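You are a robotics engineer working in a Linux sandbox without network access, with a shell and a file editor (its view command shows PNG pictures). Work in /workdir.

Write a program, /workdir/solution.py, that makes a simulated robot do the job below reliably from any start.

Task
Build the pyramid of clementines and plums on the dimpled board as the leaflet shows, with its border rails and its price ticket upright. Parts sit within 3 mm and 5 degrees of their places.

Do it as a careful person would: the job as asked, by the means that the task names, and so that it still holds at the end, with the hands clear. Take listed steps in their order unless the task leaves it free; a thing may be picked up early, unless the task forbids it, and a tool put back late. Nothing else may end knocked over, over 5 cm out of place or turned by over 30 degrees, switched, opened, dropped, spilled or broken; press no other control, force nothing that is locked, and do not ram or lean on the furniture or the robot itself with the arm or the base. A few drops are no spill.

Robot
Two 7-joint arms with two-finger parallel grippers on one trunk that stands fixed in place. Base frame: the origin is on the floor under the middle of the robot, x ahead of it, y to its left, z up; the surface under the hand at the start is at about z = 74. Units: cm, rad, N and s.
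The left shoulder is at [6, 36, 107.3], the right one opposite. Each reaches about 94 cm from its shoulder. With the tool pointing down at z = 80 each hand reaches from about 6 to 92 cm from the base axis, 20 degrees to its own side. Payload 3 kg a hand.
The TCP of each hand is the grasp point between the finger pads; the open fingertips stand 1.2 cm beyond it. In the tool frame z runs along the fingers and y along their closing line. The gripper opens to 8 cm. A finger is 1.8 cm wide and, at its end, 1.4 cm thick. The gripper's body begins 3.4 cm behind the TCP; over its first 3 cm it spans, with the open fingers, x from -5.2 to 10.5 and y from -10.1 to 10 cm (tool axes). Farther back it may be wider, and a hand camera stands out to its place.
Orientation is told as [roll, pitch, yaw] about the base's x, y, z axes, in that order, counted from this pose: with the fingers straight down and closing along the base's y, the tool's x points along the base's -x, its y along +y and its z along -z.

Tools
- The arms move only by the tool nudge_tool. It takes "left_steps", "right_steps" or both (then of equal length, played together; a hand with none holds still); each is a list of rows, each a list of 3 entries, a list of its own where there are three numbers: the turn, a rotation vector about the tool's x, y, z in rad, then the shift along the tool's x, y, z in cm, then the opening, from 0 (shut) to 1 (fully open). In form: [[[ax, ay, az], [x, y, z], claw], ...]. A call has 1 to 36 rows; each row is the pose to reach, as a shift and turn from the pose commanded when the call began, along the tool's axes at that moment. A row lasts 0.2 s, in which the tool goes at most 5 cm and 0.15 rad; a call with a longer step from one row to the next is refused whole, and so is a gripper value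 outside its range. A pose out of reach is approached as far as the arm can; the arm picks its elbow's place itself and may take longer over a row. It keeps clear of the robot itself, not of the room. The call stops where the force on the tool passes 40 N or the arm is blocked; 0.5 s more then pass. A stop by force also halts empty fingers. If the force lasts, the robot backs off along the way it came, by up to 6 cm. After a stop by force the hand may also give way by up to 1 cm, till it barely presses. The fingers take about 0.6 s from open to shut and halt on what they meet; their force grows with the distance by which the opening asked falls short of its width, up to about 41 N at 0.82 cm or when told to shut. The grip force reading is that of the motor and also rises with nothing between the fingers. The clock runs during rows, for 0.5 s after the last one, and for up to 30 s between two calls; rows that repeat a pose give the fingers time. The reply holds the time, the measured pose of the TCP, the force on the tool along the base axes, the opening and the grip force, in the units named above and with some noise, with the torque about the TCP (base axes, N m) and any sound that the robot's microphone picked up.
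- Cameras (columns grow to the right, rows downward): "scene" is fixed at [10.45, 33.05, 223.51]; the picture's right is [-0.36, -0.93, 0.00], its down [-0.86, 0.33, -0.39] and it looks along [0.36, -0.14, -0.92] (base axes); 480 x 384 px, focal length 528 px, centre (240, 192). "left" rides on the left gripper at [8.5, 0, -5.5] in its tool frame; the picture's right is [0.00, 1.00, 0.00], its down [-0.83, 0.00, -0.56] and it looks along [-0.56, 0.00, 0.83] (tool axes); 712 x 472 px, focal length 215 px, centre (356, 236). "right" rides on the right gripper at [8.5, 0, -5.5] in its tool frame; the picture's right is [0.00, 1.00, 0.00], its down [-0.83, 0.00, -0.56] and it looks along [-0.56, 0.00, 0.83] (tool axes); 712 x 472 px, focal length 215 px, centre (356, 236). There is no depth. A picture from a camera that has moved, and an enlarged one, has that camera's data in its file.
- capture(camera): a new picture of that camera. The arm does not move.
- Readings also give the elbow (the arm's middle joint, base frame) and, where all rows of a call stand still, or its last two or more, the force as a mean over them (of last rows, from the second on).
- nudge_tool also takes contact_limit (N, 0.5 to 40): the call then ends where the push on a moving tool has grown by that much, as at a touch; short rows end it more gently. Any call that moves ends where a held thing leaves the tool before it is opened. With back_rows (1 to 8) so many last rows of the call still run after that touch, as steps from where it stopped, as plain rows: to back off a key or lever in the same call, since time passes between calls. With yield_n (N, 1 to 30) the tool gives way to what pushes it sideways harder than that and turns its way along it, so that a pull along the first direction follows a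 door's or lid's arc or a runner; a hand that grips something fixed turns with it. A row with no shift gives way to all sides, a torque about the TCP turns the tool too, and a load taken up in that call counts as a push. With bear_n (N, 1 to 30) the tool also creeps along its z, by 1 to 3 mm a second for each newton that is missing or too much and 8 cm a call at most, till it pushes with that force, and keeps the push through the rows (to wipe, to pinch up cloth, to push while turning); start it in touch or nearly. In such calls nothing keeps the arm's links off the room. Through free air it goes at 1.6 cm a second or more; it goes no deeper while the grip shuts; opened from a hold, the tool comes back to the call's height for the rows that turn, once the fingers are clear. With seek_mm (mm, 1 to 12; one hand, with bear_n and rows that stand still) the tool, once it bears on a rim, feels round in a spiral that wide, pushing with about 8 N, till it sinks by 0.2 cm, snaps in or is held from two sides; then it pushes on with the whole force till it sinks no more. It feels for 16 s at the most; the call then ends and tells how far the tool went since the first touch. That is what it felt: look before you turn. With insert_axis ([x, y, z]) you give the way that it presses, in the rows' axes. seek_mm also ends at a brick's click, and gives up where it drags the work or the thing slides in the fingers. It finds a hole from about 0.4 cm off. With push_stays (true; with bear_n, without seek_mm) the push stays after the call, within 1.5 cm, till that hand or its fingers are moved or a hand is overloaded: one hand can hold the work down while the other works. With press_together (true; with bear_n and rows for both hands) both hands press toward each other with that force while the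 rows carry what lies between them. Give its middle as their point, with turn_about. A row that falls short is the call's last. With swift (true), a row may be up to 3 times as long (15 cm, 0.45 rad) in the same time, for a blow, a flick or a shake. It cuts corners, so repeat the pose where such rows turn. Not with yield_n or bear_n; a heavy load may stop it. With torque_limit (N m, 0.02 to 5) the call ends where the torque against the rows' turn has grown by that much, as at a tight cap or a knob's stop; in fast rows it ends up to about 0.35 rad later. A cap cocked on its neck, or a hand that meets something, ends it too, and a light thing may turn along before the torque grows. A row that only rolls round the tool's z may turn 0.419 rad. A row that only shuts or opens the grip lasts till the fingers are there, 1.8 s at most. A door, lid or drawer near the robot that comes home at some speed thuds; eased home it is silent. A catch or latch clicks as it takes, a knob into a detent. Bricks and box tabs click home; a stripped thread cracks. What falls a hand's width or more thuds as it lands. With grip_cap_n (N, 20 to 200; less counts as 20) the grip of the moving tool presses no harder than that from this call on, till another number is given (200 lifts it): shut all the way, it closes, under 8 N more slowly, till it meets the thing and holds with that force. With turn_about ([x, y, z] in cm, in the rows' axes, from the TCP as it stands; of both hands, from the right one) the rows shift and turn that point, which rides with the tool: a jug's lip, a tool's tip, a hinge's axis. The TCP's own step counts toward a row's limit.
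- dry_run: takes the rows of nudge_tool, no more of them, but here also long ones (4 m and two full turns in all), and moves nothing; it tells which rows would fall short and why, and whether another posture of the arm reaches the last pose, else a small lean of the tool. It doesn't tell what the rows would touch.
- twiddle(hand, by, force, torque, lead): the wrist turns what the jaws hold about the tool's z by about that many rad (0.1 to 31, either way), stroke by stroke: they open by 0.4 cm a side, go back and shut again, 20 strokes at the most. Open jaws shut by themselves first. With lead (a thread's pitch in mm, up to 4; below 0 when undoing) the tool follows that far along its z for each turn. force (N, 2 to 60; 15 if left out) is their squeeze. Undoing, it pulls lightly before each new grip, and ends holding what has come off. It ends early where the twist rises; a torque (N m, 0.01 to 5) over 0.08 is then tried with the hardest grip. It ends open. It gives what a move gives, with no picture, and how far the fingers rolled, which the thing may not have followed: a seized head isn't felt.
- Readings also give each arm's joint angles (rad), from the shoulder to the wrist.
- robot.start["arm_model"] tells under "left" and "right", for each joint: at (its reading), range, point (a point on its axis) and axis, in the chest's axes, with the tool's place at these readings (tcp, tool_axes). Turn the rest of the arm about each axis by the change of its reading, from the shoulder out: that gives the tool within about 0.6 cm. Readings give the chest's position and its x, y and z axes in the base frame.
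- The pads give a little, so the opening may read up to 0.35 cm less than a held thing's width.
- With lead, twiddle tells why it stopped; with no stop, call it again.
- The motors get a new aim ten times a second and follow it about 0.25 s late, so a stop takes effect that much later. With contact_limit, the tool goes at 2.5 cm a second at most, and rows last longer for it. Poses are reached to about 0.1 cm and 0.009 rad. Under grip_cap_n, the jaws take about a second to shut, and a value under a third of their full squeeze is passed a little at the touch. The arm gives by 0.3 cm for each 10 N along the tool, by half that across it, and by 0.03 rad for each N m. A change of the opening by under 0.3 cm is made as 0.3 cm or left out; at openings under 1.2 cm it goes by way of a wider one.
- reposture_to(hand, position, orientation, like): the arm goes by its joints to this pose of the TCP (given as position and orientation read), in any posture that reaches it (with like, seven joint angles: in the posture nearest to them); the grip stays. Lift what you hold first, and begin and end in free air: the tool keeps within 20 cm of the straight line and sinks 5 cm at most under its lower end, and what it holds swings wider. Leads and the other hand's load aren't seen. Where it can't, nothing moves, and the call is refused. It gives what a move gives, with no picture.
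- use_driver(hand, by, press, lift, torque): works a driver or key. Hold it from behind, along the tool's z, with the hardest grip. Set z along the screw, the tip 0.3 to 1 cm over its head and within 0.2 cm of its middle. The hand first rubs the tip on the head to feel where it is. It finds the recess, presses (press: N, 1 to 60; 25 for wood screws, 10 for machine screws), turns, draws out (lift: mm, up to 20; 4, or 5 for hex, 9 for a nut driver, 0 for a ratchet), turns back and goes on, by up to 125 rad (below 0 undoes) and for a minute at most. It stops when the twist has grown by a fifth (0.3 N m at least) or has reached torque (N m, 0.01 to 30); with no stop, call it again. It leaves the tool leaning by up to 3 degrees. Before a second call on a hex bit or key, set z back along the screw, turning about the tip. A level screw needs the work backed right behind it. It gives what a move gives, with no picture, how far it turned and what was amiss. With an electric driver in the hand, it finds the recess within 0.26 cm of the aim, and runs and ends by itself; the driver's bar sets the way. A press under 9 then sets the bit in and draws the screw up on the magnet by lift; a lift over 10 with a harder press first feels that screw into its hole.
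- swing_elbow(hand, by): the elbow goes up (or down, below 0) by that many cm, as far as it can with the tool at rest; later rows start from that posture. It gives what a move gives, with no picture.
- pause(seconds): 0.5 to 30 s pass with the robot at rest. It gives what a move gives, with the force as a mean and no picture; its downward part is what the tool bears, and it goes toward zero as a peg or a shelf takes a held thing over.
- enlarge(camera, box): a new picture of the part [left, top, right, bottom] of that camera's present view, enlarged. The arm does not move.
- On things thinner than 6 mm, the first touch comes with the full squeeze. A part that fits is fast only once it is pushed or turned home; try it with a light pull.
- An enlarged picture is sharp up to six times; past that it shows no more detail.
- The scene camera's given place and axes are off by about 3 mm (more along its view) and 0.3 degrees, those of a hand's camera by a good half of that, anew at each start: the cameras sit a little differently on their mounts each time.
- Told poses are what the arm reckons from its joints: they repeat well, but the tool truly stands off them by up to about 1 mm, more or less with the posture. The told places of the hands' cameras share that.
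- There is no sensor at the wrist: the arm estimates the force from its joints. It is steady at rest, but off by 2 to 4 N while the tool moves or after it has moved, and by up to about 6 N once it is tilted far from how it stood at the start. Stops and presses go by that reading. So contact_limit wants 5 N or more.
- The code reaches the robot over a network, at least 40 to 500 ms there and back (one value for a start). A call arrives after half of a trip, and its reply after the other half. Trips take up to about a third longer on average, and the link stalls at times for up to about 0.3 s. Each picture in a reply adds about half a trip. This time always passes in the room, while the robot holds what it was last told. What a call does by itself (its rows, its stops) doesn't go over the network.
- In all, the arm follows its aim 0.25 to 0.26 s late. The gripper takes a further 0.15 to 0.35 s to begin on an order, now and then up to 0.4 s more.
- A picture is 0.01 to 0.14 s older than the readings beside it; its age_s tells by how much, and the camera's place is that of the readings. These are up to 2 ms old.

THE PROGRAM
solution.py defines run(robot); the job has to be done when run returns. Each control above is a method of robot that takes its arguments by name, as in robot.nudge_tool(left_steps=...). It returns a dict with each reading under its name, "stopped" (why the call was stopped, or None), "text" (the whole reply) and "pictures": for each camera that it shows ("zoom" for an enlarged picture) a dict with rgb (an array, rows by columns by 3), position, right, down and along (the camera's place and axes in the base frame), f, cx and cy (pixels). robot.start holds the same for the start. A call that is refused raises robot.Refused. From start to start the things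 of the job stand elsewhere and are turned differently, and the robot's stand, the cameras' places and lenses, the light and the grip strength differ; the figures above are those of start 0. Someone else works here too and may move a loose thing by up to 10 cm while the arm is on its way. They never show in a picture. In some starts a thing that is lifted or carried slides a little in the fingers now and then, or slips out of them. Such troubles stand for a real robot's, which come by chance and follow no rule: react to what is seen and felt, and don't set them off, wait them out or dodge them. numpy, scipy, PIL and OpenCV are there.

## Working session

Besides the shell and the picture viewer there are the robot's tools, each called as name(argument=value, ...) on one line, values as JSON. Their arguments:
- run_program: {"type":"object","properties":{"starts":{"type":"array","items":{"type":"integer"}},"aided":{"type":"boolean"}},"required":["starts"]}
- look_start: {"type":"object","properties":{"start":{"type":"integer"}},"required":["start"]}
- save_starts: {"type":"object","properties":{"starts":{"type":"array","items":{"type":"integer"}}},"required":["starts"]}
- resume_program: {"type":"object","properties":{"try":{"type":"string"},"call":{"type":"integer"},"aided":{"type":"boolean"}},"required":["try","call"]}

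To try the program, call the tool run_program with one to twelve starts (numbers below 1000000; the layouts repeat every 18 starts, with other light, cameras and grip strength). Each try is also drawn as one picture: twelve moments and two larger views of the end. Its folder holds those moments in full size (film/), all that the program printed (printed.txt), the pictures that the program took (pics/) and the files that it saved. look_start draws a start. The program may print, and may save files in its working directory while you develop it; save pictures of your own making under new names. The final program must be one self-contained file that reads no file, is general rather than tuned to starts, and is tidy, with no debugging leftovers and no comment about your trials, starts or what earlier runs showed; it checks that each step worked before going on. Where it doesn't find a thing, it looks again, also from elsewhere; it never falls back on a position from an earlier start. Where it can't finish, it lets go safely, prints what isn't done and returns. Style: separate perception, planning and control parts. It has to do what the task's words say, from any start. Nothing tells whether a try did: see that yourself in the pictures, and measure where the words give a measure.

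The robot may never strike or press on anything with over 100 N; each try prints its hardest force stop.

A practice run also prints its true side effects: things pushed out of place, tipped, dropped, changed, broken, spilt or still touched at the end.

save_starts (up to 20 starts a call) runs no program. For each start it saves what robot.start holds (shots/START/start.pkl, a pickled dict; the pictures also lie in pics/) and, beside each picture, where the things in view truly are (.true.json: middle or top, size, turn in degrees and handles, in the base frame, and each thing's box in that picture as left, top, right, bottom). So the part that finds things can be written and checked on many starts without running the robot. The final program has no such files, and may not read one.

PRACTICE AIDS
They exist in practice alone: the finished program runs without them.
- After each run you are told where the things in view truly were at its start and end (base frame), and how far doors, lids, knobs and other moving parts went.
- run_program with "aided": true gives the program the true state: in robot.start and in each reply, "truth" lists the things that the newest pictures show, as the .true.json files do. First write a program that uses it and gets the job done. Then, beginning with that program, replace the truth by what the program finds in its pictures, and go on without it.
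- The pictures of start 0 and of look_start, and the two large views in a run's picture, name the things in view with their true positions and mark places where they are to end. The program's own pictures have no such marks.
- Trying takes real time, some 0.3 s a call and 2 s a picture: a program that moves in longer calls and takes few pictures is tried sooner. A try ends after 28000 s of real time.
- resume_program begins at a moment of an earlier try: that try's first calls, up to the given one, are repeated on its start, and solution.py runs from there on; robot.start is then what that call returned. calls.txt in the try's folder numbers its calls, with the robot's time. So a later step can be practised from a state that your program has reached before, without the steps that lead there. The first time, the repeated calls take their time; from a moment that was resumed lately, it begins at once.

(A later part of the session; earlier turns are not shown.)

```bash
cd /workdir && ls -la . src dev view runs | head -120 && cat src/a_model.py
```

```text
.:
total 40
drwxr-xr-x  9 agent agent 4096 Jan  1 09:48 .
drwxr-xr-x 22 root  root  4096 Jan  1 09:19 ..
drwxr-xr-x  2 agent agent 4096 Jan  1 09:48 dev
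drwxr-xr-x  2 agent agent 4096 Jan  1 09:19 pics
drwxr-xr-x 17 agent agent 4096 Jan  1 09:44 runs
drwxr-xr-x 20 agent agent 4096 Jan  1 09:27 shots
-rw-r--r--  1 agent agent 3243 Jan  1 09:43 solution.py
drwxr-xr-x  2 agent agent 4096 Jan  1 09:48 src
drwxr-xr-x  3 agent agent 4096 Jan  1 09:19 start0
drwxr-xr-x  2 agent agent 4096 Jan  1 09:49 view

dev:
total 56
drwxr-xr-x 2 agent agent 4096 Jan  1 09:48 .
drwxr-xr-x 9 agent agent 4096 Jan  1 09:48 ..
-rw-r--r-- 1 agent agent 2028 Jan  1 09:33 lib0.py
-rw-r--r-- 1 agent agent 1313 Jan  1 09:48 load.py
-rw-r--r-- 1 agent agent 1718 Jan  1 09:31 m1.py
-rw-r--r-- 1 agent agent 1224 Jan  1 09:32 m2.py
-rw-r--r-- 1 agent agent 1651 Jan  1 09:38 m3.py
-rw-r--r-- 1 agent agent 1043 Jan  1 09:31 meas.py
-rw-r--r-- 1 agent agent 1115 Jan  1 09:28 montage.py
-rw-r--r-- 1 agent agent 1694 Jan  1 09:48 t1.py
-rw-r--r-- 1 agent agent  338 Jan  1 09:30 tile.py
-rw-r--r-- 1 agent agent  609 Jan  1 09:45 v1.py
-rw-r--r-- 1 agent agent 1649 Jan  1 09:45 v2.py
-rw-r--r-- 1 agent agent  741 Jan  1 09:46 v3.py

runs:
total 68
drwxr-xr-x 17 agent agent 4096 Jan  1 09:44 .
drwxr-xr-x  9 agent agent 4096 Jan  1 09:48 ..
drwxr-xr-x  3 agent agent 4096 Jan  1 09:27 002_start1
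drwxr-xr-x  4 agent agent 4096 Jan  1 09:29 003_start0
drwxr-xr-x  4 agent agent 4096 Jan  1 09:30 004_start0
drwxr-xr-x  4 agent agent 4096 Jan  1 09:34 005_start0
drwxr-xr-x  4 agent agent 4096 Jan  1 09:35 006_start17
drwxr-xr-x  4 agent agent 4096 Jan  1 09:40 007_start6
drwxr-xr-x  4 agent agent 4096 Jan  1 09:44 008_start0
drwxr-xr-x  4 agent agent 4096 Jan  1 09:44 008_start1
drwxr-xr-x  4 agent agent 4096 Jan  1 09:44 008_start2
drwxr-xr-x  4 agent agent 4096 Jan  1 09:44 008_start3
drwxr-xr-x  4 agent agent 4096 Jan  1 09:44 008_start4
drwxr-xr-x  4 agent agent 4096 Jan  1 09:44 008_start5
drwxr-xr-x  4 agent agent 4096 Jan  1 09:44 008_start6
drwxr-xr-x  4 agent agent 4096 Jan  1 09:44 008_start7
drwxr-xr-x  4 agent agent 4096 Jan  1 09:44 008_start8

src:
total 44
drwxr-xr-x 2 agent agent  4096 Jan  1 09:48 .
drwxr-xr-x 9 agent agent  4096 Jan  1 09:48 ..
-rw-r--r-- 1 agent agent  6953 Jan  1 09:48 a_model.py
-rw-r--r-- 1 agent agent 14330 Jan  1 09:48 b_vision.py
-rw-r--r-- 1 agent agent 10419 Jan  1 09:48 c_search.py

view:
total 32864
drwxr-xr-x 2 agent agent    4096 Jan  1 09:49 .
drwxr-xr-x 9 agent agent    4096 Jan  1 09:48 ..
-rw-r--r-- 1 agent agent 1430343 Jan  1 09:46 a.png
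-rw-r--r-- 1 agent agent 1840844 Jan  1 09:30 b.png
-rw-r--r-- 1 agent agent 2397391 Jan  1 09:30 c.png
-rw-r--r-- 1 agent agent 2456404 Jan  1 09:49 det0.png
-rw-r--r-- 1 agent agent 2248973 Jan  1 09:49 det8.png
-rw-r--r-- 1 agent agent    3920 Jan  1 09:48 layout0.pkl
-rw-r--r-- 1 agent agent    3920 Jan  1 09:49 layout8.pkl
-rw-r--r-- 1 agent agent 2092270 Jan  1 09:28 m_hand0.png
-rw-r--r-- 1 agent agent 2133247 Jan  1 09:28 m_hand1.png
-rw-r--r-- 1 agent agent 2048839 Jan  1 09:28 m_hand2.png
-rw-r--r-- 1 agent agent 2272066 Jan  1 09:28 m_hand3.png
-rw-r--r-- 1 agent agent 2110093 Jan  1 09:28 m_hand4.png
-rw-r--r-- 1 agent agent 2057581 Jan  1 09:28 m_hand5.png
-rw-r--r-- 1 agent agent 2533514 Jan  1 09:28 m_scene0.png
-rw-r--r-- 1 agent agent 2511868 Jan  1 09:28 m_scene1.png
-rw-r--r-- 1 agent agent 1846522 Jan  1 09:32 top0.png
-rw-r--r-- 1 agent agent 1851363 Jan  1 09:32 top1.png
-rw-r--r-- 1 agent agent 1771853 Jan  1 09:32 top2.png
"""Builds the fruit pyramid of the leaflet: green rails, white rails, nine clementines, four plums,
one clementine and the price ticket.  Lengths are in cm, angles in rad, places in the base frame."""
import itertools

import cv2
import numpy as np
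from scipy.optimize import least_squares
from scipy.spatial.transform import Rotation

# ======================================================================================================
# Model: poses, the shapes of the things and of the hand
# ======================================================================================================

X, Y, Z = np.eye(3)
FINGERS_DOWN = np.diag([-1.0, 1.0, -1.0])


def turn(vector):
    return Rotation.from_rotvec(vector).as_matrix()


def turn_between(a, b):
    """The rotation vector, in the base frame, that takes the axes a to the axes b."""
    return Rotation.from_matrix(b @ a.T).as_rotvec()


def unit(v):
    return v / (np.linalg.norm(v, axis=-1, keepdims=True) + 1e-12)


def norm(v):
    return np.linalg.norm(v, axis=-1)


def ramp(x, zero, one):
    return np.clip((x - zero) / (one - zero), 0.0, 1.0)


def wrap(angle, period=2 * np.pi):
    return (angle + period / 2) % period - period / 2


class Pose:
    def __init__(self, p=(0, 0, 0), axes=None):
        self.p = np.array(p, float)
        self.R = np.eye(3) if axes is None else np.array(axes, float)

    @staticmethod
    def level(x, y, z, yaw=0.0):
        return Pose((x, y, z), turn(Z * yaw))

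    @staticmethod
    def hand(p, yaw=0.0, lean=(0.0, 0.0)):
        """Fingers down, turned by yaw, and then leaning so that they point towards lean (x, y)."""
        return Pose(p, turn([lean[1], -lean[0], 0.0]) @ turn(Z * yaw) @ FINGERS_DOWN)

    def __matmul__(self, other):
        return Pose(self.R @ other.p + self.p, self.R @ other.R)

    def inv(self):
        return Pose(-self.R.T @ self.p, self.R.T)

    def out(self, points):
        return np.asarray(points, float) @ self.R.T + self.p

    def into(self, points):
        return (np.asarray(points, float) - self.p) @ self.R

    def shifted(self, shift):
        return Pose(self.p + shift, self.R)

    def changed(self, twist):
        """Shifted by twist[:3] and turned by twist[3:], both along its own axes."""
        return self @ Pose(twist[:3], turn(twist[3:]))

    @property
    def yaw(self):
        return float(np.arctan2(self.R[1, 0], self.R[0, 0]))

    @property
    def tilt(self):
        return float(np.arccos(np.clip(self.R[2, 2], -1, 1)))


class Box:
    def __init__(self, pose, half):
        self.pose, self.half = pose, np.array(half, float)

    @staticmethod
    def span(x, y, z):
        low, high = np.array([sorted(x), sorted(y), sorted(z)], float).T
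        return Box(Pose((low + high) / 2), (high - low) / 2)

    def placed(self, pose):
        return Box(pose @ self.pose, self.half)

    def distance(self, points):
        d = np.abs(self.pose.into(points)) - self.half
        return norm(np.maximum(d, 0)) + np.minimum(d.max(-1), 0)

    def hides(self, eye, points, grow):
        start, half = self.pose.into(eye), self.half + grow
        ray = self.pose.into(points) - start
        ray = np.where(np.abs(ray) < 1e-9, 1e-9, ray)
        a, b = (-half - start) / ray, (half - start) / ray
        enter, leave = np.minimum(a, b).max(-1), np.maximum(a, b).min(-1)
        return (enter < leave) & (enter < 1) & (leave > 0)


class Ball:
    def __init__(self, centre, radius):
        self.centre, self.radius = np.array(centre, float), radius

    def placed(self, pose):
        return Ball(pose.out(self.centre), self.radius)

    def distance(self, points):
        return norm(points - self.centre) - self.radius

    def hides(self, eye, points, grow):
        ray = points - eye
        t = np.clip((ray @ (self.centre - eye)) / (ray * ray).sum(-1), 0, 1)
        return norm(eye + ray * t[..., None] - self.centre) < self.radius + grow


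TABLE_Z = 74.0
TABLE_HALF = (24.6, 60.0)
FRUIT_R = 2.5
FRUIT_ON_TABLE, FRUIT_ON_TRAY, TRAY_TOP = 2.44, 3.12, 1.0

# The board's frame: on the table under the middle dimple, x along the slot, y away from the slot.
BOARD_X, BOARD_Y, BOARD_TOP = (-11.2, 11.2), (-13.8, 11.2), 2.2
DIMPLE_PITCH, DIMPLE_R = 5.6, 1.3
PEG_AT, PEG_R, PEG_TOP = 9.4, 0.4, 5.5
SLOT_Y, SLOT_HALF, SLOT_BLOCK_HALF, SLOT_TOP, SLOT_FLOOR = -13.0, (4.17, 0.27), (4.9, 0.8), 3.2, 2.2

# A rail's, the ticket's and its holder's frame: in the middle of the foot, x along the length.
RAIL_HALF, RAIL_BODY, RAIL_SIDE, RAIL_TOP, HOLE_R = 10.6, 8.3, 1.0, 2.8, 0.46
TICKET_HALF, TICKET_TOP, TICKET_FOOT = (4.0, 0.17), 5.2, 0.4
HOLDER_HALF, HOLDER_TOP = (5.0, 2.0), 1.5

# The leaflet's frame: in the middle of its front foot, x towards the wall.
LEAFLET_HALF, LEAFLET_SLANT, LEAFLET_LEAN, LEAFLET_DEPTH = 21.2, 30.3, np.radians(20), 14.6
LEAFLET_FACE = Pose((0, 0, 0.2), turn(Y * LEAFLET_LEAN))

FRUITS = ("clementine", "plum")
RAILS = ("green rail", "white rail")
DIMPLES = DIMPLE_PITCH * np.array(list(itertools.product((-1, 0, 1), repeat=2)), float)
PEGS = PEG_AT * np.array(list(itertools.product((-1, 1), repeat=2)), float)


def both(half):
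    return -half, half


def rail_solids(tab):
    return [Box.span(both(RAIL_BODY), both(RAIL_SIDE), (0, RAIL_TOP)), Box.span(both(RAIL_HALF), both(RAIL_SIDE), tab)]


SOLIDS = {
    "table": [],
    "board": [Box.span(BOARD_X, BOARD_Y, (0, BOARD_TOP)),
              Box.span(both(SLOT_BLOCK_HALF[0]), SLOT_Y + np.array(both(SLOT_BLOCK_HALF[1])), (0, SLOT_TOP))]
    + [Box(Pose((x, y, PEG_TOP / 2)), (PEG_R, PEG_R, PEG_TOP / 2)) for x, y in PEGS],
    "green rail": rail_solids((0, RAIL_TOP / 2)),
    "white rail": rail_solids((RAIL_TOP / 2, RAIL_TOP)),
    "ticket": [Box.span(both(TICKET_HALF[0]), both(TICKET_HALF[1]), (0, TICKET_TOP))],
    "holder": [Box.span(both(HOLDER_HALF[0]), both(HOLDER_HALF[1]), (0, HOLDER_TOP))],
    "leaflet": [Box.span((0, 0.5), both(LEAFLET_HALF), (0, LEAFLET_SLANT)).placed(LEAFLET_FACE),
                Box.span((7.0, LEAFLET_DEPTH), both(13.0), (0, 18.5))],
    "clementine": [Ball((0, 0, 0), FRUIT_R)],
    "plum": [Ball((0, 0, 0), FRUIT_R)],
}


class Thing:
    def __init__(self, kind, pose):
        self.kind, self.pose = kind, pose
        self.place = None

    @property
    def solids(self):
        return [solid.placed(self.pose) for solid in SOLIDS[self.kind]]


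CAMERA_MOUNT = Pose((8.5, 0, -5.5), np.array([[0, 1, 0], [-0.8268, 0, -0.5625], [-0.5625, 0, 0.8268]]).T)
FINGER_TIP = 1.25
HAND_BODY = Box.span(both(2.1), both(10.1), (-10.8, -3.3))


def finger_solids(gap):
    """The fingers in the tool frame: the pad, and the shank that leads outwards from it."""
    parts = []
    for side in (-1, 1):
        inner = gap / 2
        parts.append(Box.span(both(0.9), (side * inner, side * (inner + 1.4)), (-0.6, FINGER_TIP)))
        parts.append(Box.span(both(1.05), (side * (inner + 0.8), side * (inner + 2.7)), (-3.4, -0.6)))
    return parts
```

```bash
cd /workdir && cat src/b_vision.py && cat src/c_search.py
```

```text
# ======================================================================================================
# Perception: pictures, colours and edges
# ======================================================================================================

DARK_INSIDE = np.ones(3) / np.sqrt(3)
BRIGHT_INSIDE = -DARK_INSIDE
ANY_STEP = np.zeros(3)
GREEN_INSIDE = np.array([1.0, -1.0, 0.0]) * 2.0
RED_INSIDE = -GREEN_INSIDE
ORANGE_INSIDE = np.array([-1.0, 0.3, 0.7])
WARM_INSIDE = np.array([-1.0, -1.0, 2.0])


class Camera:
    """A hand camera's colour balance, and how far it sits off its told place."""

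    def __init__(self):
        self.offset = np.zeros(6)
        self.balance = None

    def set_balance(self, rgb):
        """Makes the table top neutral.  It is found as the commonest colour near a pale beige."""
        casing = np.median(rgb[435:465, 200:512].reshape(-1, 3), axis=0)
        logs = np.log(cv2.blur(rgb[:410].astype(np.float32), (3, 3)).reshape(-1, 3) + 1) - np.log(casing + 1)
        chroma = logs[logs[:, 1] > -1.1][:, [0, 2]] - logs[logs[:, 1] > -1.1][:, [1]]
        table = np.array([0.04, -0.15])
        for radius in (0.07, 0.05, 0.03, 0.03):
            near = norm(chroma - table) < radius
            if near.any():
                table = np.median(chroma[near], axis=0)
        self.balance = casing / casing[1] * np.exp([table[0], 0, table[1]])


class View:
    """One picture of a hand camera."""

    def __init__(self, picture, camera, gap):
        axes = np.array([picture["right"], picture["down"], picture["along"]], float).T
        self.told = Pose(picture["position"], Rotation.from_matrix(axes).as_matrix())
        self.camera, self.f = camera, picture["f"]
        self.centre = np.array([picture["cx"], picture["cy"]]) - 0.5
        self.tool = self.told @ CAMERA_MOUNT.inv()
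        self.hand = [part.placed(self.tool) for part in finger_solids(gap) + [HAND_BODY]]
        rgb = np.asarray(picture["rgb"])
        if camera.balance is None:
            camera.set_balance(rgb)
        self.size = np.array(rgb.shape[1::-1])
        smooth = cv2.GaussianBlur((rgb / camera.balance).astype(np.float32), (0, 0), 0.7)
        smooth /= np.percentile(smooth[:410, :, 1], 75)
        self.slopes = [cv2.Sobel(smooth, -1, 1 - k, k, ksize=3, scale=1 / 8) for k in (0, 1)]
        self.logs = np.log(smooth + 0.04)

    @property
    def pose(self):
        return self.told.changed(self.camera.offset)

    def project(self, points, pose=None):
        local = (pose or self.pose).into(points)
        return self.centre + self.f * local[..., :2] / np.maximum(local[..., 2:], 1e-3)

    def sees(self, points, solids=(), own=()):
        """Which points lie in the picture, hidden neither by the hand nor by solids nor by their own thing."""
        eye, pixels = self.pose.p, self.project(points)
        seen = ((pixels > 3) & (pixels < self.size - 4)).all(-1)
        for parts, grow in ((self.hand, 0.25), (solids, 0.12), (own, -0.04)):
            for part in parts:
                seen[seen] = ~part.hides(eye, points[seen], grow)
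        return seen

    def sample(self, image, pixels):
        pixels = pixels.astype(np.float32)
        return cv2.remap(image, pixels[..., 0], pixels[..., 1], cv2.INTER_LINEAR, borderMode=cv2.BORDER_REPLICATE)

    def shade(self, name):
        """How much each pixel has the named colour, from 0 to 1; or its log brightness."""
        light = self.logs[..., 1]
        red, blue = self.logs[..., 0] - light, self.logs[..., 2] - light
        if name == "light":
            return light
        if name == "clementine":
            return ramp(red, 0.22, 0.36) * ramp(red - blue, 0.55, 0.8)
        if name == "plum":
            return ramp(red, 0.08, 0.18) * ramp(blue, 0.12, 0.25)
        if name == "green rail":
            return ramp(red, -0.15, -0.3) * ramp(blue, 0.25, 0.12)
        if name == "brown":
            return ramp(red, 0.07, 0.14) * ramp(blue, 0.1, 0.02) * ramp(red - blue, 0.75, 0.55)
        if name == "table":
            return ramp(np.hypot(red, blue), 0.08, 0.04) * ramp(light, -1.2, -0.8)
        if name == "black":
            return ramp(light, -0.7, -1.1) * ramp(red, 0.1, 0.03) * ramp(blue, 0.4, 0.28)
        return ramp(np.hypot(red + 0.03, blue - 0.1), 0.2, 0.12) * ramp(light, -0.1, 0.25)

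    def trace(self, points, tangents, outwards, cues, reach):
        """Looks across each model edge, up to reach cm, for the edge in the picture.
        Returns the edges' normals, the pixels found and how strong the edges are there."""
        pixels = self.project(points)
        along = unit(self.project(points + 0.05 * tangents) - pixels)
        normals = along[:, ::-1] * [1, -1]
        normals *= np.where(((self.project(points + 0.05 * outwards) - pixels) * normals).sum(-1) < 0, -1, 1)[:, None]
        span = np.maximum(reach * self.f / self.pose.into(points)[:, 2], 2.0)
        steps = np.linspace(-1, 1, 41)
        line = pixels[:, None] + normals[:, None] * (span[:, None] * steps)[..., None]
        slope = sum(self.sample(self.slopes[k], line + side * along[:, None]) * normals[:, k, None, None]
                    for k in (0, 1) for side in (-1, 0, 1)) / 3
        grey = slope.mean(-1, keepdims=True)
        answer = np.where(cues.any(-1)[:, None], (slope * cues[:, None]).sum(-1), norm(grey + 2.5 * (slope - grey)))
        peaks = (answer[:, 1:-1] >= answer[:, :-2]) & (answer[:, 1:-1] > answer[:, 2:])
        best = 1 + np.argmax(peaks * answer[:, 1:-1] * np.exp(-steps[1:-1] ** 2), axis=1)
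        rows = np.arange(len(points))
        strength = np.maximum(answer[rows, best], 0) * peaks[rows, best - 1]
        crest = np.maximum(answer - 0.7 * strength[:, None], 0)
        crest *= np.abs(steps - steps[best][:, None]) * span[:, None] < np.maximum(1.5, 0.06 * span[:, None])
        middle = (crest * steps).sum(1) / (crest.sum(1) + 1e-9)
        return normals, pixels + normals * (middle * span)[:, None], strength


class Edges:
    """Points on a thing's edges, in its own frame.  An edge with two faces counts only as an outline."""

    def __init__(self):
        self.rows = np.zeros((0, 6, 3))

    def add(self, points, tangents, outwards, cue, faces=(0 * X, 0 * X)):
        self.rows = np.concatenate([self.rows, np.stack(np.broadcast_arrays(points, tangents, outwards, cue, *faces), 1)])
        return self

    def line(self, a, b, outward, cue, step, faces=(0 * X, 0 * X)):
        a, b = np.array(a, float), np.array(b, float)
        count = max(2, int(norm(b - a) / step))
        shares = (np.arange(count) + 0.75) / (count + 0.5)
        return self.add(a + shares[:, None] * (b - a), unit(b - a), outward, cue, faces)

    def rectangle(self, x, y, z, cue, step):
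        for k, side in enumerate((-1, 1)):
            self.line((x[k], y[0], z), (x[k], y[1], z), side * X, cue, step)
            self.line((x[0], y[k], z), (x[1], y[k], z), side * Y, cue, step)
        return self

    def circle(self, centre, radius, cue, count):
        angles = np.arange(count) * 2 * np.pi / count
        spokes = np.stack([np.cos(angles), np.sin(angles), 0 * angles], 1)
        return self.add(centre + radius * spokes, np.cross(Z, spokes), spokes, cue)

    def prism(self, profile, half, cue, step):
        """The outline of a profile (x, z; anticlockwise) that is drawn out along y."""
        corners = [np.array([x, 0, z], float) for x, z in profile]
        for before, a, b in zip(np.roll(corners, 1, 0), corners, np.roll(corners, -1, 0)):
            face, last = unit(np.cross(Y, b - a)), unit(np.cross(Y, a - before))
            for side in (-Y, Y):
                self.line(a + side * half, b + side * half, face + side, cue, step, (face, side))
            if last @ (b - a) < 0:
                self.line(a - Y * half, a + Y * half, face + last, cue, min(step, 0.3), (face, last))
        return self

    def facing(self, eye):
        sides = [((eye - self.rows[:, 0]) * self.rows[:, k]).sum(-1) for k in (4, 5)]
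        return self.rows[sides[0] * sides[1] <= 0]


def oblong(half, top):
    return [(-half, 0), (half, 0), (half, top), (-half, top)]


def model_edges():
    board = Edges().prism(oblong(BOARD_X[1], BOARD_TOP), np.ptp(BOARD_Y) / 2, RED_INSIDE, 1.0)
    board.rows[:, 0, 1] += np.mean(BOARD_Y)
    for x, y in DIMPLES:
        board.circle(np.array([x, y, BOARD_TOP]), DIMPLE_R, DARK_INSIDE, 24)
    for half, cue in ((SLOT_BLOCK_HALF, BRIGHT_INSIDE), (SLOT_HALF, DARK_INSIDE)):
        board.rectangle(both(half[0]), SLOT_Y + np.array(both(half[1])), SLOT_TOP, cue, 0.5)
    tab = RAIL_TOP / 2
    green = Edges().prism([(-RAIL_HALF, 0), (RAIL_HALF, 0), (RAIL_HALF, tab), (RAIL_BODY, tab), (RAIL_BODY, RAIL_TOP),
                           (-RAIL_BODY, RAIL_TOP), (-RAIL_BODY, tab), (-RAIL_HALF, tab)], RAIL_SIDE, GREEN_INSIDE, 0.4)
    white = Edges().rectangle(both(RAIL_HALF), both(RAIL_SIDE), RAIL_TOP, BRIGHT_INSIDE, 0.4)
    for x in both(PEG_AT):
        green.circle(np.array([x, 0, tab]), HOLE_R, DARK_INSIDE, 20)
        white.circle(np.array([x, 0, RAIL_TOP]), HOLE_R, DARK_INSIDE, 20)
    leaflet = Edges().line(*LEAFLET_FACE.out([-Y * LEAFLET_HALF, Y * LEAFLET_HALF]), -Z, BRIGHT_INSIDE, 0.7)
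    for side in (-Y, Y):
        leaflet.line(*LEAFLET_FACE.out([side * LEAFLET_HALF, side * LEAFLET_HALF + Z * LEAFLET_SLANT]), side,
                     BRIGHT_INSIDE, 0.7)
    depth, width = TABLE_HALF
    table = Edges().line((-depth, -width, 0), (-depth, width, 0), -X, BRIGHT_INSIDE, 1.5)
    table.line((depth, -width, 0), (depth, width, 0), X, BRIGHT_INSIDE, 1.5)
    for side in (-1, 1):
        table.line((-depth, side * width, 0), (depth, side * width, 0), side * Y, BRIGHT_INSIDE, 1.5)
    return {"board": board, "green rail": green, "white rail": white, "leaflet": leaflet, "table": table,
            "ticket": Edges().prism(oblong(TICKET_HALF[0], TICKET_TOP), TICKET_HALF[1], DARK_INSIDE, 0.25),
            "holder": Edges().prism(oblong(HOLDER_HALF[0], HOLDER_TOP), HOLDER_HALF[1], RED_INSIDE, 0.4)}


EDGES = model_edges()


def edges_from(thing, eye):
    """The rows (point, tangent, outward, cue) of the thing's edges as they face an eye."""
    eye = thing.pose.into(eye)
    if thing.kind not in FRUITS:
        return EDGES[thing.kind].facing(eye)
    share = min(FRUIT_R / norm(eye), 0.95)
    axes = np.linalg.svd(eye[None])[2][[1, 2, 0]]
    axes[1:] = np.cross(unit(eye), axes[0]), unit(eye)
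    cue = ORANGE_INSIDE if thing.kind == "clementine" else ANY_STEP
    rows = Edges().circle(Z * FRUIT_R * share, FRUIT_R * np.sqrt(1 - share ** 2), cue, 48).rows
    rows[:, :3] = rows[:, :3] @ axes
    return rows


class Sighting:
    """The edges of one thing as they were traced in one view."""

    def __init__(self, thing, view, solids, reach):
        rows = edges_from(thing, view.pose.p)
        own = [] if thing.kind in FRUITS else thing.solids
        rows = rows[view.sees(thing.pose.out(rows[:, 0]), solids, own)]
        self.view, self.points, self.count = view, rows[:, 0], len(rows)
        if self.count:
            self.normals, self.pixels, strength = view.trace(
                thing.pose.out(self.points), rows[:, 1] @ thing.pose.R.T, rows[:, 2] @ thing.pose.R.T, rows[:, 3], reach)
            self.weights = ramp(strength, 0.012, 0.04)
            self.scale = view.f / view.pose.into(thing.pose.out(self.points))[:, 2]

    def misses(self, pose, camera_pose=None):
        """How many pixels each model edge lies off the traced one."""
        return ((self.view.project(pose.out(self.points), camera_pose) - self.pixels) * self.normals).sum(-1)


ON_A_LEVEL = (3.0, 3.0, 1e-3, 1e-4, 1e-4, 0.3)
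ANYWHERE = (3.0, 3.0, 3.0, 1e-4, 1e-4, 1e-4)
REACHES = (0.7, 0.45, 0.25, 0.15)


def fit(thing, views, others, freedom=ON_A_LEVEL, reaches=REACHES):
    """Moves the thing's pose onto its edges in the views; freedom tells how far it may well be off along and
    about its own axes.  Returns the share of the edge points in sight that were found, and their number."""
    solids = [solid for other in others if other is not thing for solid in other.solids]
    start, freedom, twist = thing.pose, np.array(freedom), np.zeros(6)
    for reach in reaches:
        sightings = [s for s in (Sighting(thing, view, solids, reach) for view in views) if s.count]
        if sum(s.count for s in sightings) < 8:
            thing.pose = start
            return 0.0, 0
        weights = np.concatenate([s.weights for s in sightings])
        scales = np.concatenate([s.scale for s in sightings])
        eyes = [s.view.pose for s in sightings]

        def misses(t):
            pose = start.changed(t)
            return np.concatenate([s.misses(pose, eye) for s, eye in zip(sightings, eyes)])

        for _ in range(4):
            miss = misses(twist)
            slopes = np.stack([(misses(twist + d) - miss) * 1e4 for d in np.eye(6) * 1e-4], 1)
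            trust = weights / (1 + (miss / np.maximum(0.5, 0.25 * reach * scales)) ** 2) ** 2
            twist = twist - np.linalg.solve(slopes.T * trust @ slopes + np.diag(freedom ** -2),
                                            slopes.T * trust @ miss + twist / freedom ** 2)
        thing.pose = start.changed(twist)
    found = weights * (np.abs(misses(twist)) < np.maximum(0.9, 0.07 * scales))
    return float(found.mean()), len(found)


def calibrate(camera, board, views, others):
    """Finds how the camera sits on its mount from views of the board with the hand turned differently."""
    solids = [solid for other in others if other is not board for solid in other.solids]
    doubt = np.array([0.2, 0.2, 0.2, 0.004, 0.004, 0.004, 3.0, 3.0, 0.05, 0.3])
    start, state = board.pose, np.concatenate([camera.offset, np.zeros(4)])

    def board_at(s):
        return start.changed(np.array([s[6], s[7], s[8], 0, 0, s[9]]))

    for reach in (0.6, 0.3, 0.15):
        sightings = [s for s in (Sighting(board, view, solids, reach) for view in views) if s.count]

        def misses(s):
            parts = [g.misses(board_at(s), g.view.told.changed(s[:6])) * g.weights for g in sightings]
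            return np.concatenate(parts + [0.3 * s / doubt])

        state = least_squares(misses, state, x_scale=doubt, loss="soft_l1", f_scale=0.4).x
        camera.offset, board.pose = state[:6], board_at(state)


# ======================================================================================================
# Perception: searching the table for things
# ======================================================================================================

class Chart:
    """What some views show of level planes over a part of the room, as maps with rows along x."""

    def __init__(self, views, low, high, cell, solids=()):
        self.views, self.low, self.cell, self.solids = views, np.array(low, float), cell, solids
        self.x, self.y = np.meshgrid(np.arange(low[0], high[0], cell), np.arange(low[1], high[1], cell), indexing="ij")
        self.planes = {}

    def plane(self, z):
        if z not in self.planes:
            points = np.stack([self.x, self.y, np.full_like(self.x, z)], -1)
            self.planes[z] = []
            for view in self.views:
                coarse = view.sees(points[::2, ::2], self.solids)
                seen = coarse.repeat(2, 0).repeat(2, 1)[:self.x.shape[0], :self.x.shape[1]]
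                weight = seen * (30 / norm(points - view.pose.p)) ** 4
                self.planes[z].append((view, view.project(points), weight))
        return self.planes[z]

    def map(self, name, z, unseen=0.0):
        total, weights = 1e-4 * unseen, 1e-4
        for view, pixels, weight in self.plane(z):
            total, weights = total + weight * view.sample(view.shade(name), pixels), weights + weight
        return (total / weights).astype(np.float32)

    def pits(self, z, radius):
        """How much darker a disc is than the ring around it."""
        light = self.map("light", z)
        return ramp(self.correlate(light, [(ring(1.5 * radius), 1), (ring(0.65 * radius), -1)]), 0.03, 0.3)

    def correlate(self, image, groups, yaw=0.0):
        """At each cell, the weighted sum of the image's means over groups of points around it."""
        size = int(max(norm(points).max() for points, _ in groups) / self.cell) + 2
        kernel = np.zeros((2 * size + 1, 2 * size + 1), np.float32)
        for points, weight in groups:
            cells = np.rint(points @ turn(Z * yaw)[:2, :2].T / self.cell).astype(int) + size
            np.add.at(kernel, (cells[:, 0], cells[:, 1]), weight / len(points))
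        return cv2.filter2D(image.astype(np.float32), -1, kernel, borderType=cv2.BORDER_CONSTANT)

    def match(self, layers, yaws, z, count=1, apart=1.5):
        """The best level poses for a template of layers (map, groups), each with its score."""
        best, best_yaw = np.full(self.x.shape, -np.inf), np.zeros(self.x.shape)
        for yaw in yaws:
            score = sum(self.correlate(image, groups, yaw) for image, groups in layers)
            best_yaw[score > best] = yaw
            best = np.maximum(best, score)
        found = []
        for _ in range(count):
            at = np.unravel_index(np.argmax(best), best.shape)
            found.append((float(best[at]), Pose.level(self.x[at], self.y[at], z, best_yaw[at])))
            best[np.hypot(self.x - self.x[at], self.y - self.y[at]) < apart] = -np.inf
        return found


def patch(x, y, step=0.25):
    spans = [np.linspace(a, b, int((b - a) / step) + 1) for a, b in (x, y)]
    return np.stack(np.meshgrid(*spans), -1).reshape(-1, 2)


def frame(x, y, inner, outer, step=0.25):
    """The points between two distances outside a rectangle (inside it, where they are below 0)."""
    points = patch((x[0] - outer, x[1] + outer), (y[0] - outer, y[1] + outer), step)
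    return points[(np.abs(points - [np.mean(x), np.mean(y)]) - [np.ptp(x) / 2, np.ptp(y) / 2]).max(-1) >= inner]


def ring(radius):
    angles = np.arange(24) * np.pi / 12
    return radius * np.stack([np.cos(angles), np.sin(angles)], 1)


def disc(radius):
    points = patch(both(radius), both(radius))
    return points[norm(points) <= radius]


def degrees(first, last, step):
    return np.radians(np.arange(first, last + 1e-6, step))


def find_table(views):
    chart = Chart(views, (5, -100), (125, 110), 1.0)
    x, y = both(TABLE_HALF[0]), both(TABLE_HALF[1])
    layers = [(chart.map("table", TABLE_Z, 0.4), [(frame(x, y, -3, -0.5, 1.0), 1), (frame(x, y, 0.5, 3, 1.0), -1)])]
    score, pose = chart.match(layers, degrees(-20, 20, 1), TABLE_Z)[0]
    table = Thing("table", pose)
    return table if score > 0.25 and fit(table, views, [], reaches=(2.0, 1.2, 0.6, 0.3))[0] > 0.25 else None


def table_chart(views, table, cell=0.25, solids=()):
    corners = table.pose.out([(x, y, 0) for x in both(TABLE_HALF[0]) for y in both(TABLE_HALF[1])])
    return Chart(views, corners.min(0)[:2] - 2, corners.max(0)[:2] + 2, cell, solids)


def find_leaflet(views, table):
    """The leaflet's foot is where its paper begins to hide the table top."""
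    chart = table_chart(views, table, 0.5)
    wide, sides = both(LEAFLET_HALF - 0.5), np.array([0, LEAFLET_HALF + 1.5])
    beside = np.concatenate([patch((-1.5, 1.5), both(1.0)) + side * sides for side in (-1, 1)])
    layers = [(chart.map("white", TABLE_Z), [(patch((0.5, 3), wide), 1), (patch((-2.5, -0.5), wide), -1), (beside, -0.5)]),
              (chart.map("table", TABLE_Z), [(patch((0.5, 8), wide), -1), (patch((-1.5, -0.5), wide), 0.5), (beside, 0.5)])]
    best = None
    for _, pose in chart.match(layers, table.pose.yaw + degrees(-10, 10, 2), TABLE_Z, 4, 2.0):
        leaflet = Thing("leaflet", pose)
        support = fit(leaflet, views, [], reaches=(1.5, 1.0, 0.5, 0.3))[0]
        if support > (best[0] + 0.05 if best else 0.3) and table.pose.into(leaflet.pose.p)[0] > 0:
            best = support, leaflet


def find_board(views, table, others):
    chart = table_chart(views, table, solids=[s for other in others for s in other.solids])
    top = TABLE_Z + BOARD_TOP
    brown = chart.map("brown", top)
    layers = [(chart.pits(top, DIMPLE_R) * brown, [(DIMPLES, 1)])]
    score, pose = chart.match(layers, degrees(0, 88, 2), TABLE_Z)[0]
    tries = []
    for quarter in range(4):
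        board = Thing("board", pose @ Pose.level(0, 0, 0, quarter * np.pi / 2))
        tries.append((fit(board, views, others)[0], board))
    support, board = max(tries, key=lambda t: t[0])
    return board if score > 0.3 and support > 0.5 else None


def find_rails(kind, count, views, table, others):
    chart = table_chart(views, table, solids=[s for other in others if other.kind == "leaflet" for s in other.solids])
    top = TABLE_Z + RAIL_TOP
    length = RAIL_BODY if kind == "green rail" else RAIL_HALF
    colour = chart.map(kind, top)
    pits = chart.pits(top if kind == "white rail" else TABLE_Z + RAIL_TOP / 2, HOLE_R * 1.1)
    layers = [(colour, [(patch(both(length - 0.2), both(0.8)), 1), (frame(both(RAIL_HALF), both(RAIL_SIDE), 0.4, 1.0), -0.6)]),
              (pits, [(np.array([[-PEG_AT, 0], [PEG_AT, 0]]), 0.3)])]
    found = []
    for score, pose in chart.match(layers, degrees(0, 178, 2), TABLE_Z, count + 4, 2.5):
        rail = Thing(kind, pose)
        if score > 0.6 and len(found) < count and fit(rail, views, others + found)[0] > 0.55 \
                and not any(overlap(rail, other) for other in others + found if other.kind in RAILS):
            found.append(rail)
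    return found


def overlap(rail, other):
    spine = rail.pose.out(np.outer(np.linspace(-7, 7, 8), X) + Z * RAIL_TOP / 2)
    return (other.solids[0].distance(spine) < 0.3).any()


def colour_share(fruit, views, others):
    """How much of the fruit's visible face has its colour, and over how many points that was seen."""
    solids = [solid for other in others if other is not fruit for solid in other.solids]
    shares = [np.zeros(0)]
    for view in views:
        rim = edges_from(fruit, view.pose.p)[::3, 0]
        face = np.concatenate([unit(rim * share + unit(view.pose.p - fruit.pose.p) * (1 - share) * 2) for share in (0.3, 0.5, 0.7)])
        face = fruit.pose.p + FRUIT_R * face
        face = face[view.sees(face, solids)]
        if len(face):
            shares.append(view.sample(view.shade(fruit.kind), view.project(face)[None])[0])
    shares = np.concatenate(shares)
    return (float(shares.mean()) if len(shares) else 0.0), len(shares)


def find_fruits(kind, count, views, table, others, heights=(2.8,)):
    """Up to count fruits of a kind, besides those among the others."""
    chart = table_chart(views, table, 0.4, [s for other in others if other.kind == "leaflet" for s in other.solids])
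    guesses = []
    for height in heights:
        layers = [(chart.map(kind, TABLE_Z + height), [(disc(2.5), 1), (ring(3.4), -0.25)])]
        guesses += chart.match(layers, [0.0], TABLE_Z + height, 20, 3.0)
    found = []
    for score, pose in sorted(guesses, key=lambda guess: -guess[0]):
        known = [other for other in others + found if other.kind in FRUITS]
        if score < 0.45 or len(found) == count or any(norm(pose.p - other.pose.p) < 3.0 for other in known):
            continue
        fruit = Thing(kind, pose)
        support, number = fit(fruit, views, others + found, (1.0, 1.0, 1.0) + ANYWHERE[3:], (1.0,) + REACHES)
        if support > 0.5 and number > 15 and colour_share(fruit, views, others + found)[0] > 0.7 \
                and fruit.pose.p[2] > TABLE_Z + 1.8 and all(norm(fruit.pose.p - other.pose.p) > 4.3 for other in known):
            found.append(fruit)
    return found


def find_ticket(views, table, others):
    """The ticket and the holder that it stands in."""
    chart = table_chart(views, table, solids=[s for other in others for s in other.solids])
    x, y = both(HOLDER_HALF[0]), both(HOLDER_HALF[1])
    face = patch(both(TICKET_HALF[0] - 0.2), (0, 0))
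    layers = [(chart.map("brown", TABLE_Z + HOLDER_TOP, 0.3), [(frame(x, y, -0.9, -0.1), 1), (frame(x, y, 1.0, 2.0), -1)])]
    layers += [(chart.map("black", TABLE_Z + height, 0.2), [(face, 0.3)]) for height in (2.0, 3.6, 5.2)]
    layers += [(chart.map("black", TABLE_Z + 6.5), [(face, -0.3)])]
    best = None
    for _, pose in chart.match(layers, degrees(0, 177, 3), TABLE_Z, 4, 1.0):
        holder, ticket = Thing("holder", pose), Thing("ticket", pose.shifted(Z * TICKET_FOOT))
        support = fit(holder, views, others + [ticket])[0]
        ticket.pose = holder.pose.shifted(Z * TICKET_FOOT)
        support = min(support, fit(ticket, views, others + [holder])[0])
        if support > (best[0] if best else 0.4):
            best = support, ticket, holder
    return best and best[1:]
```

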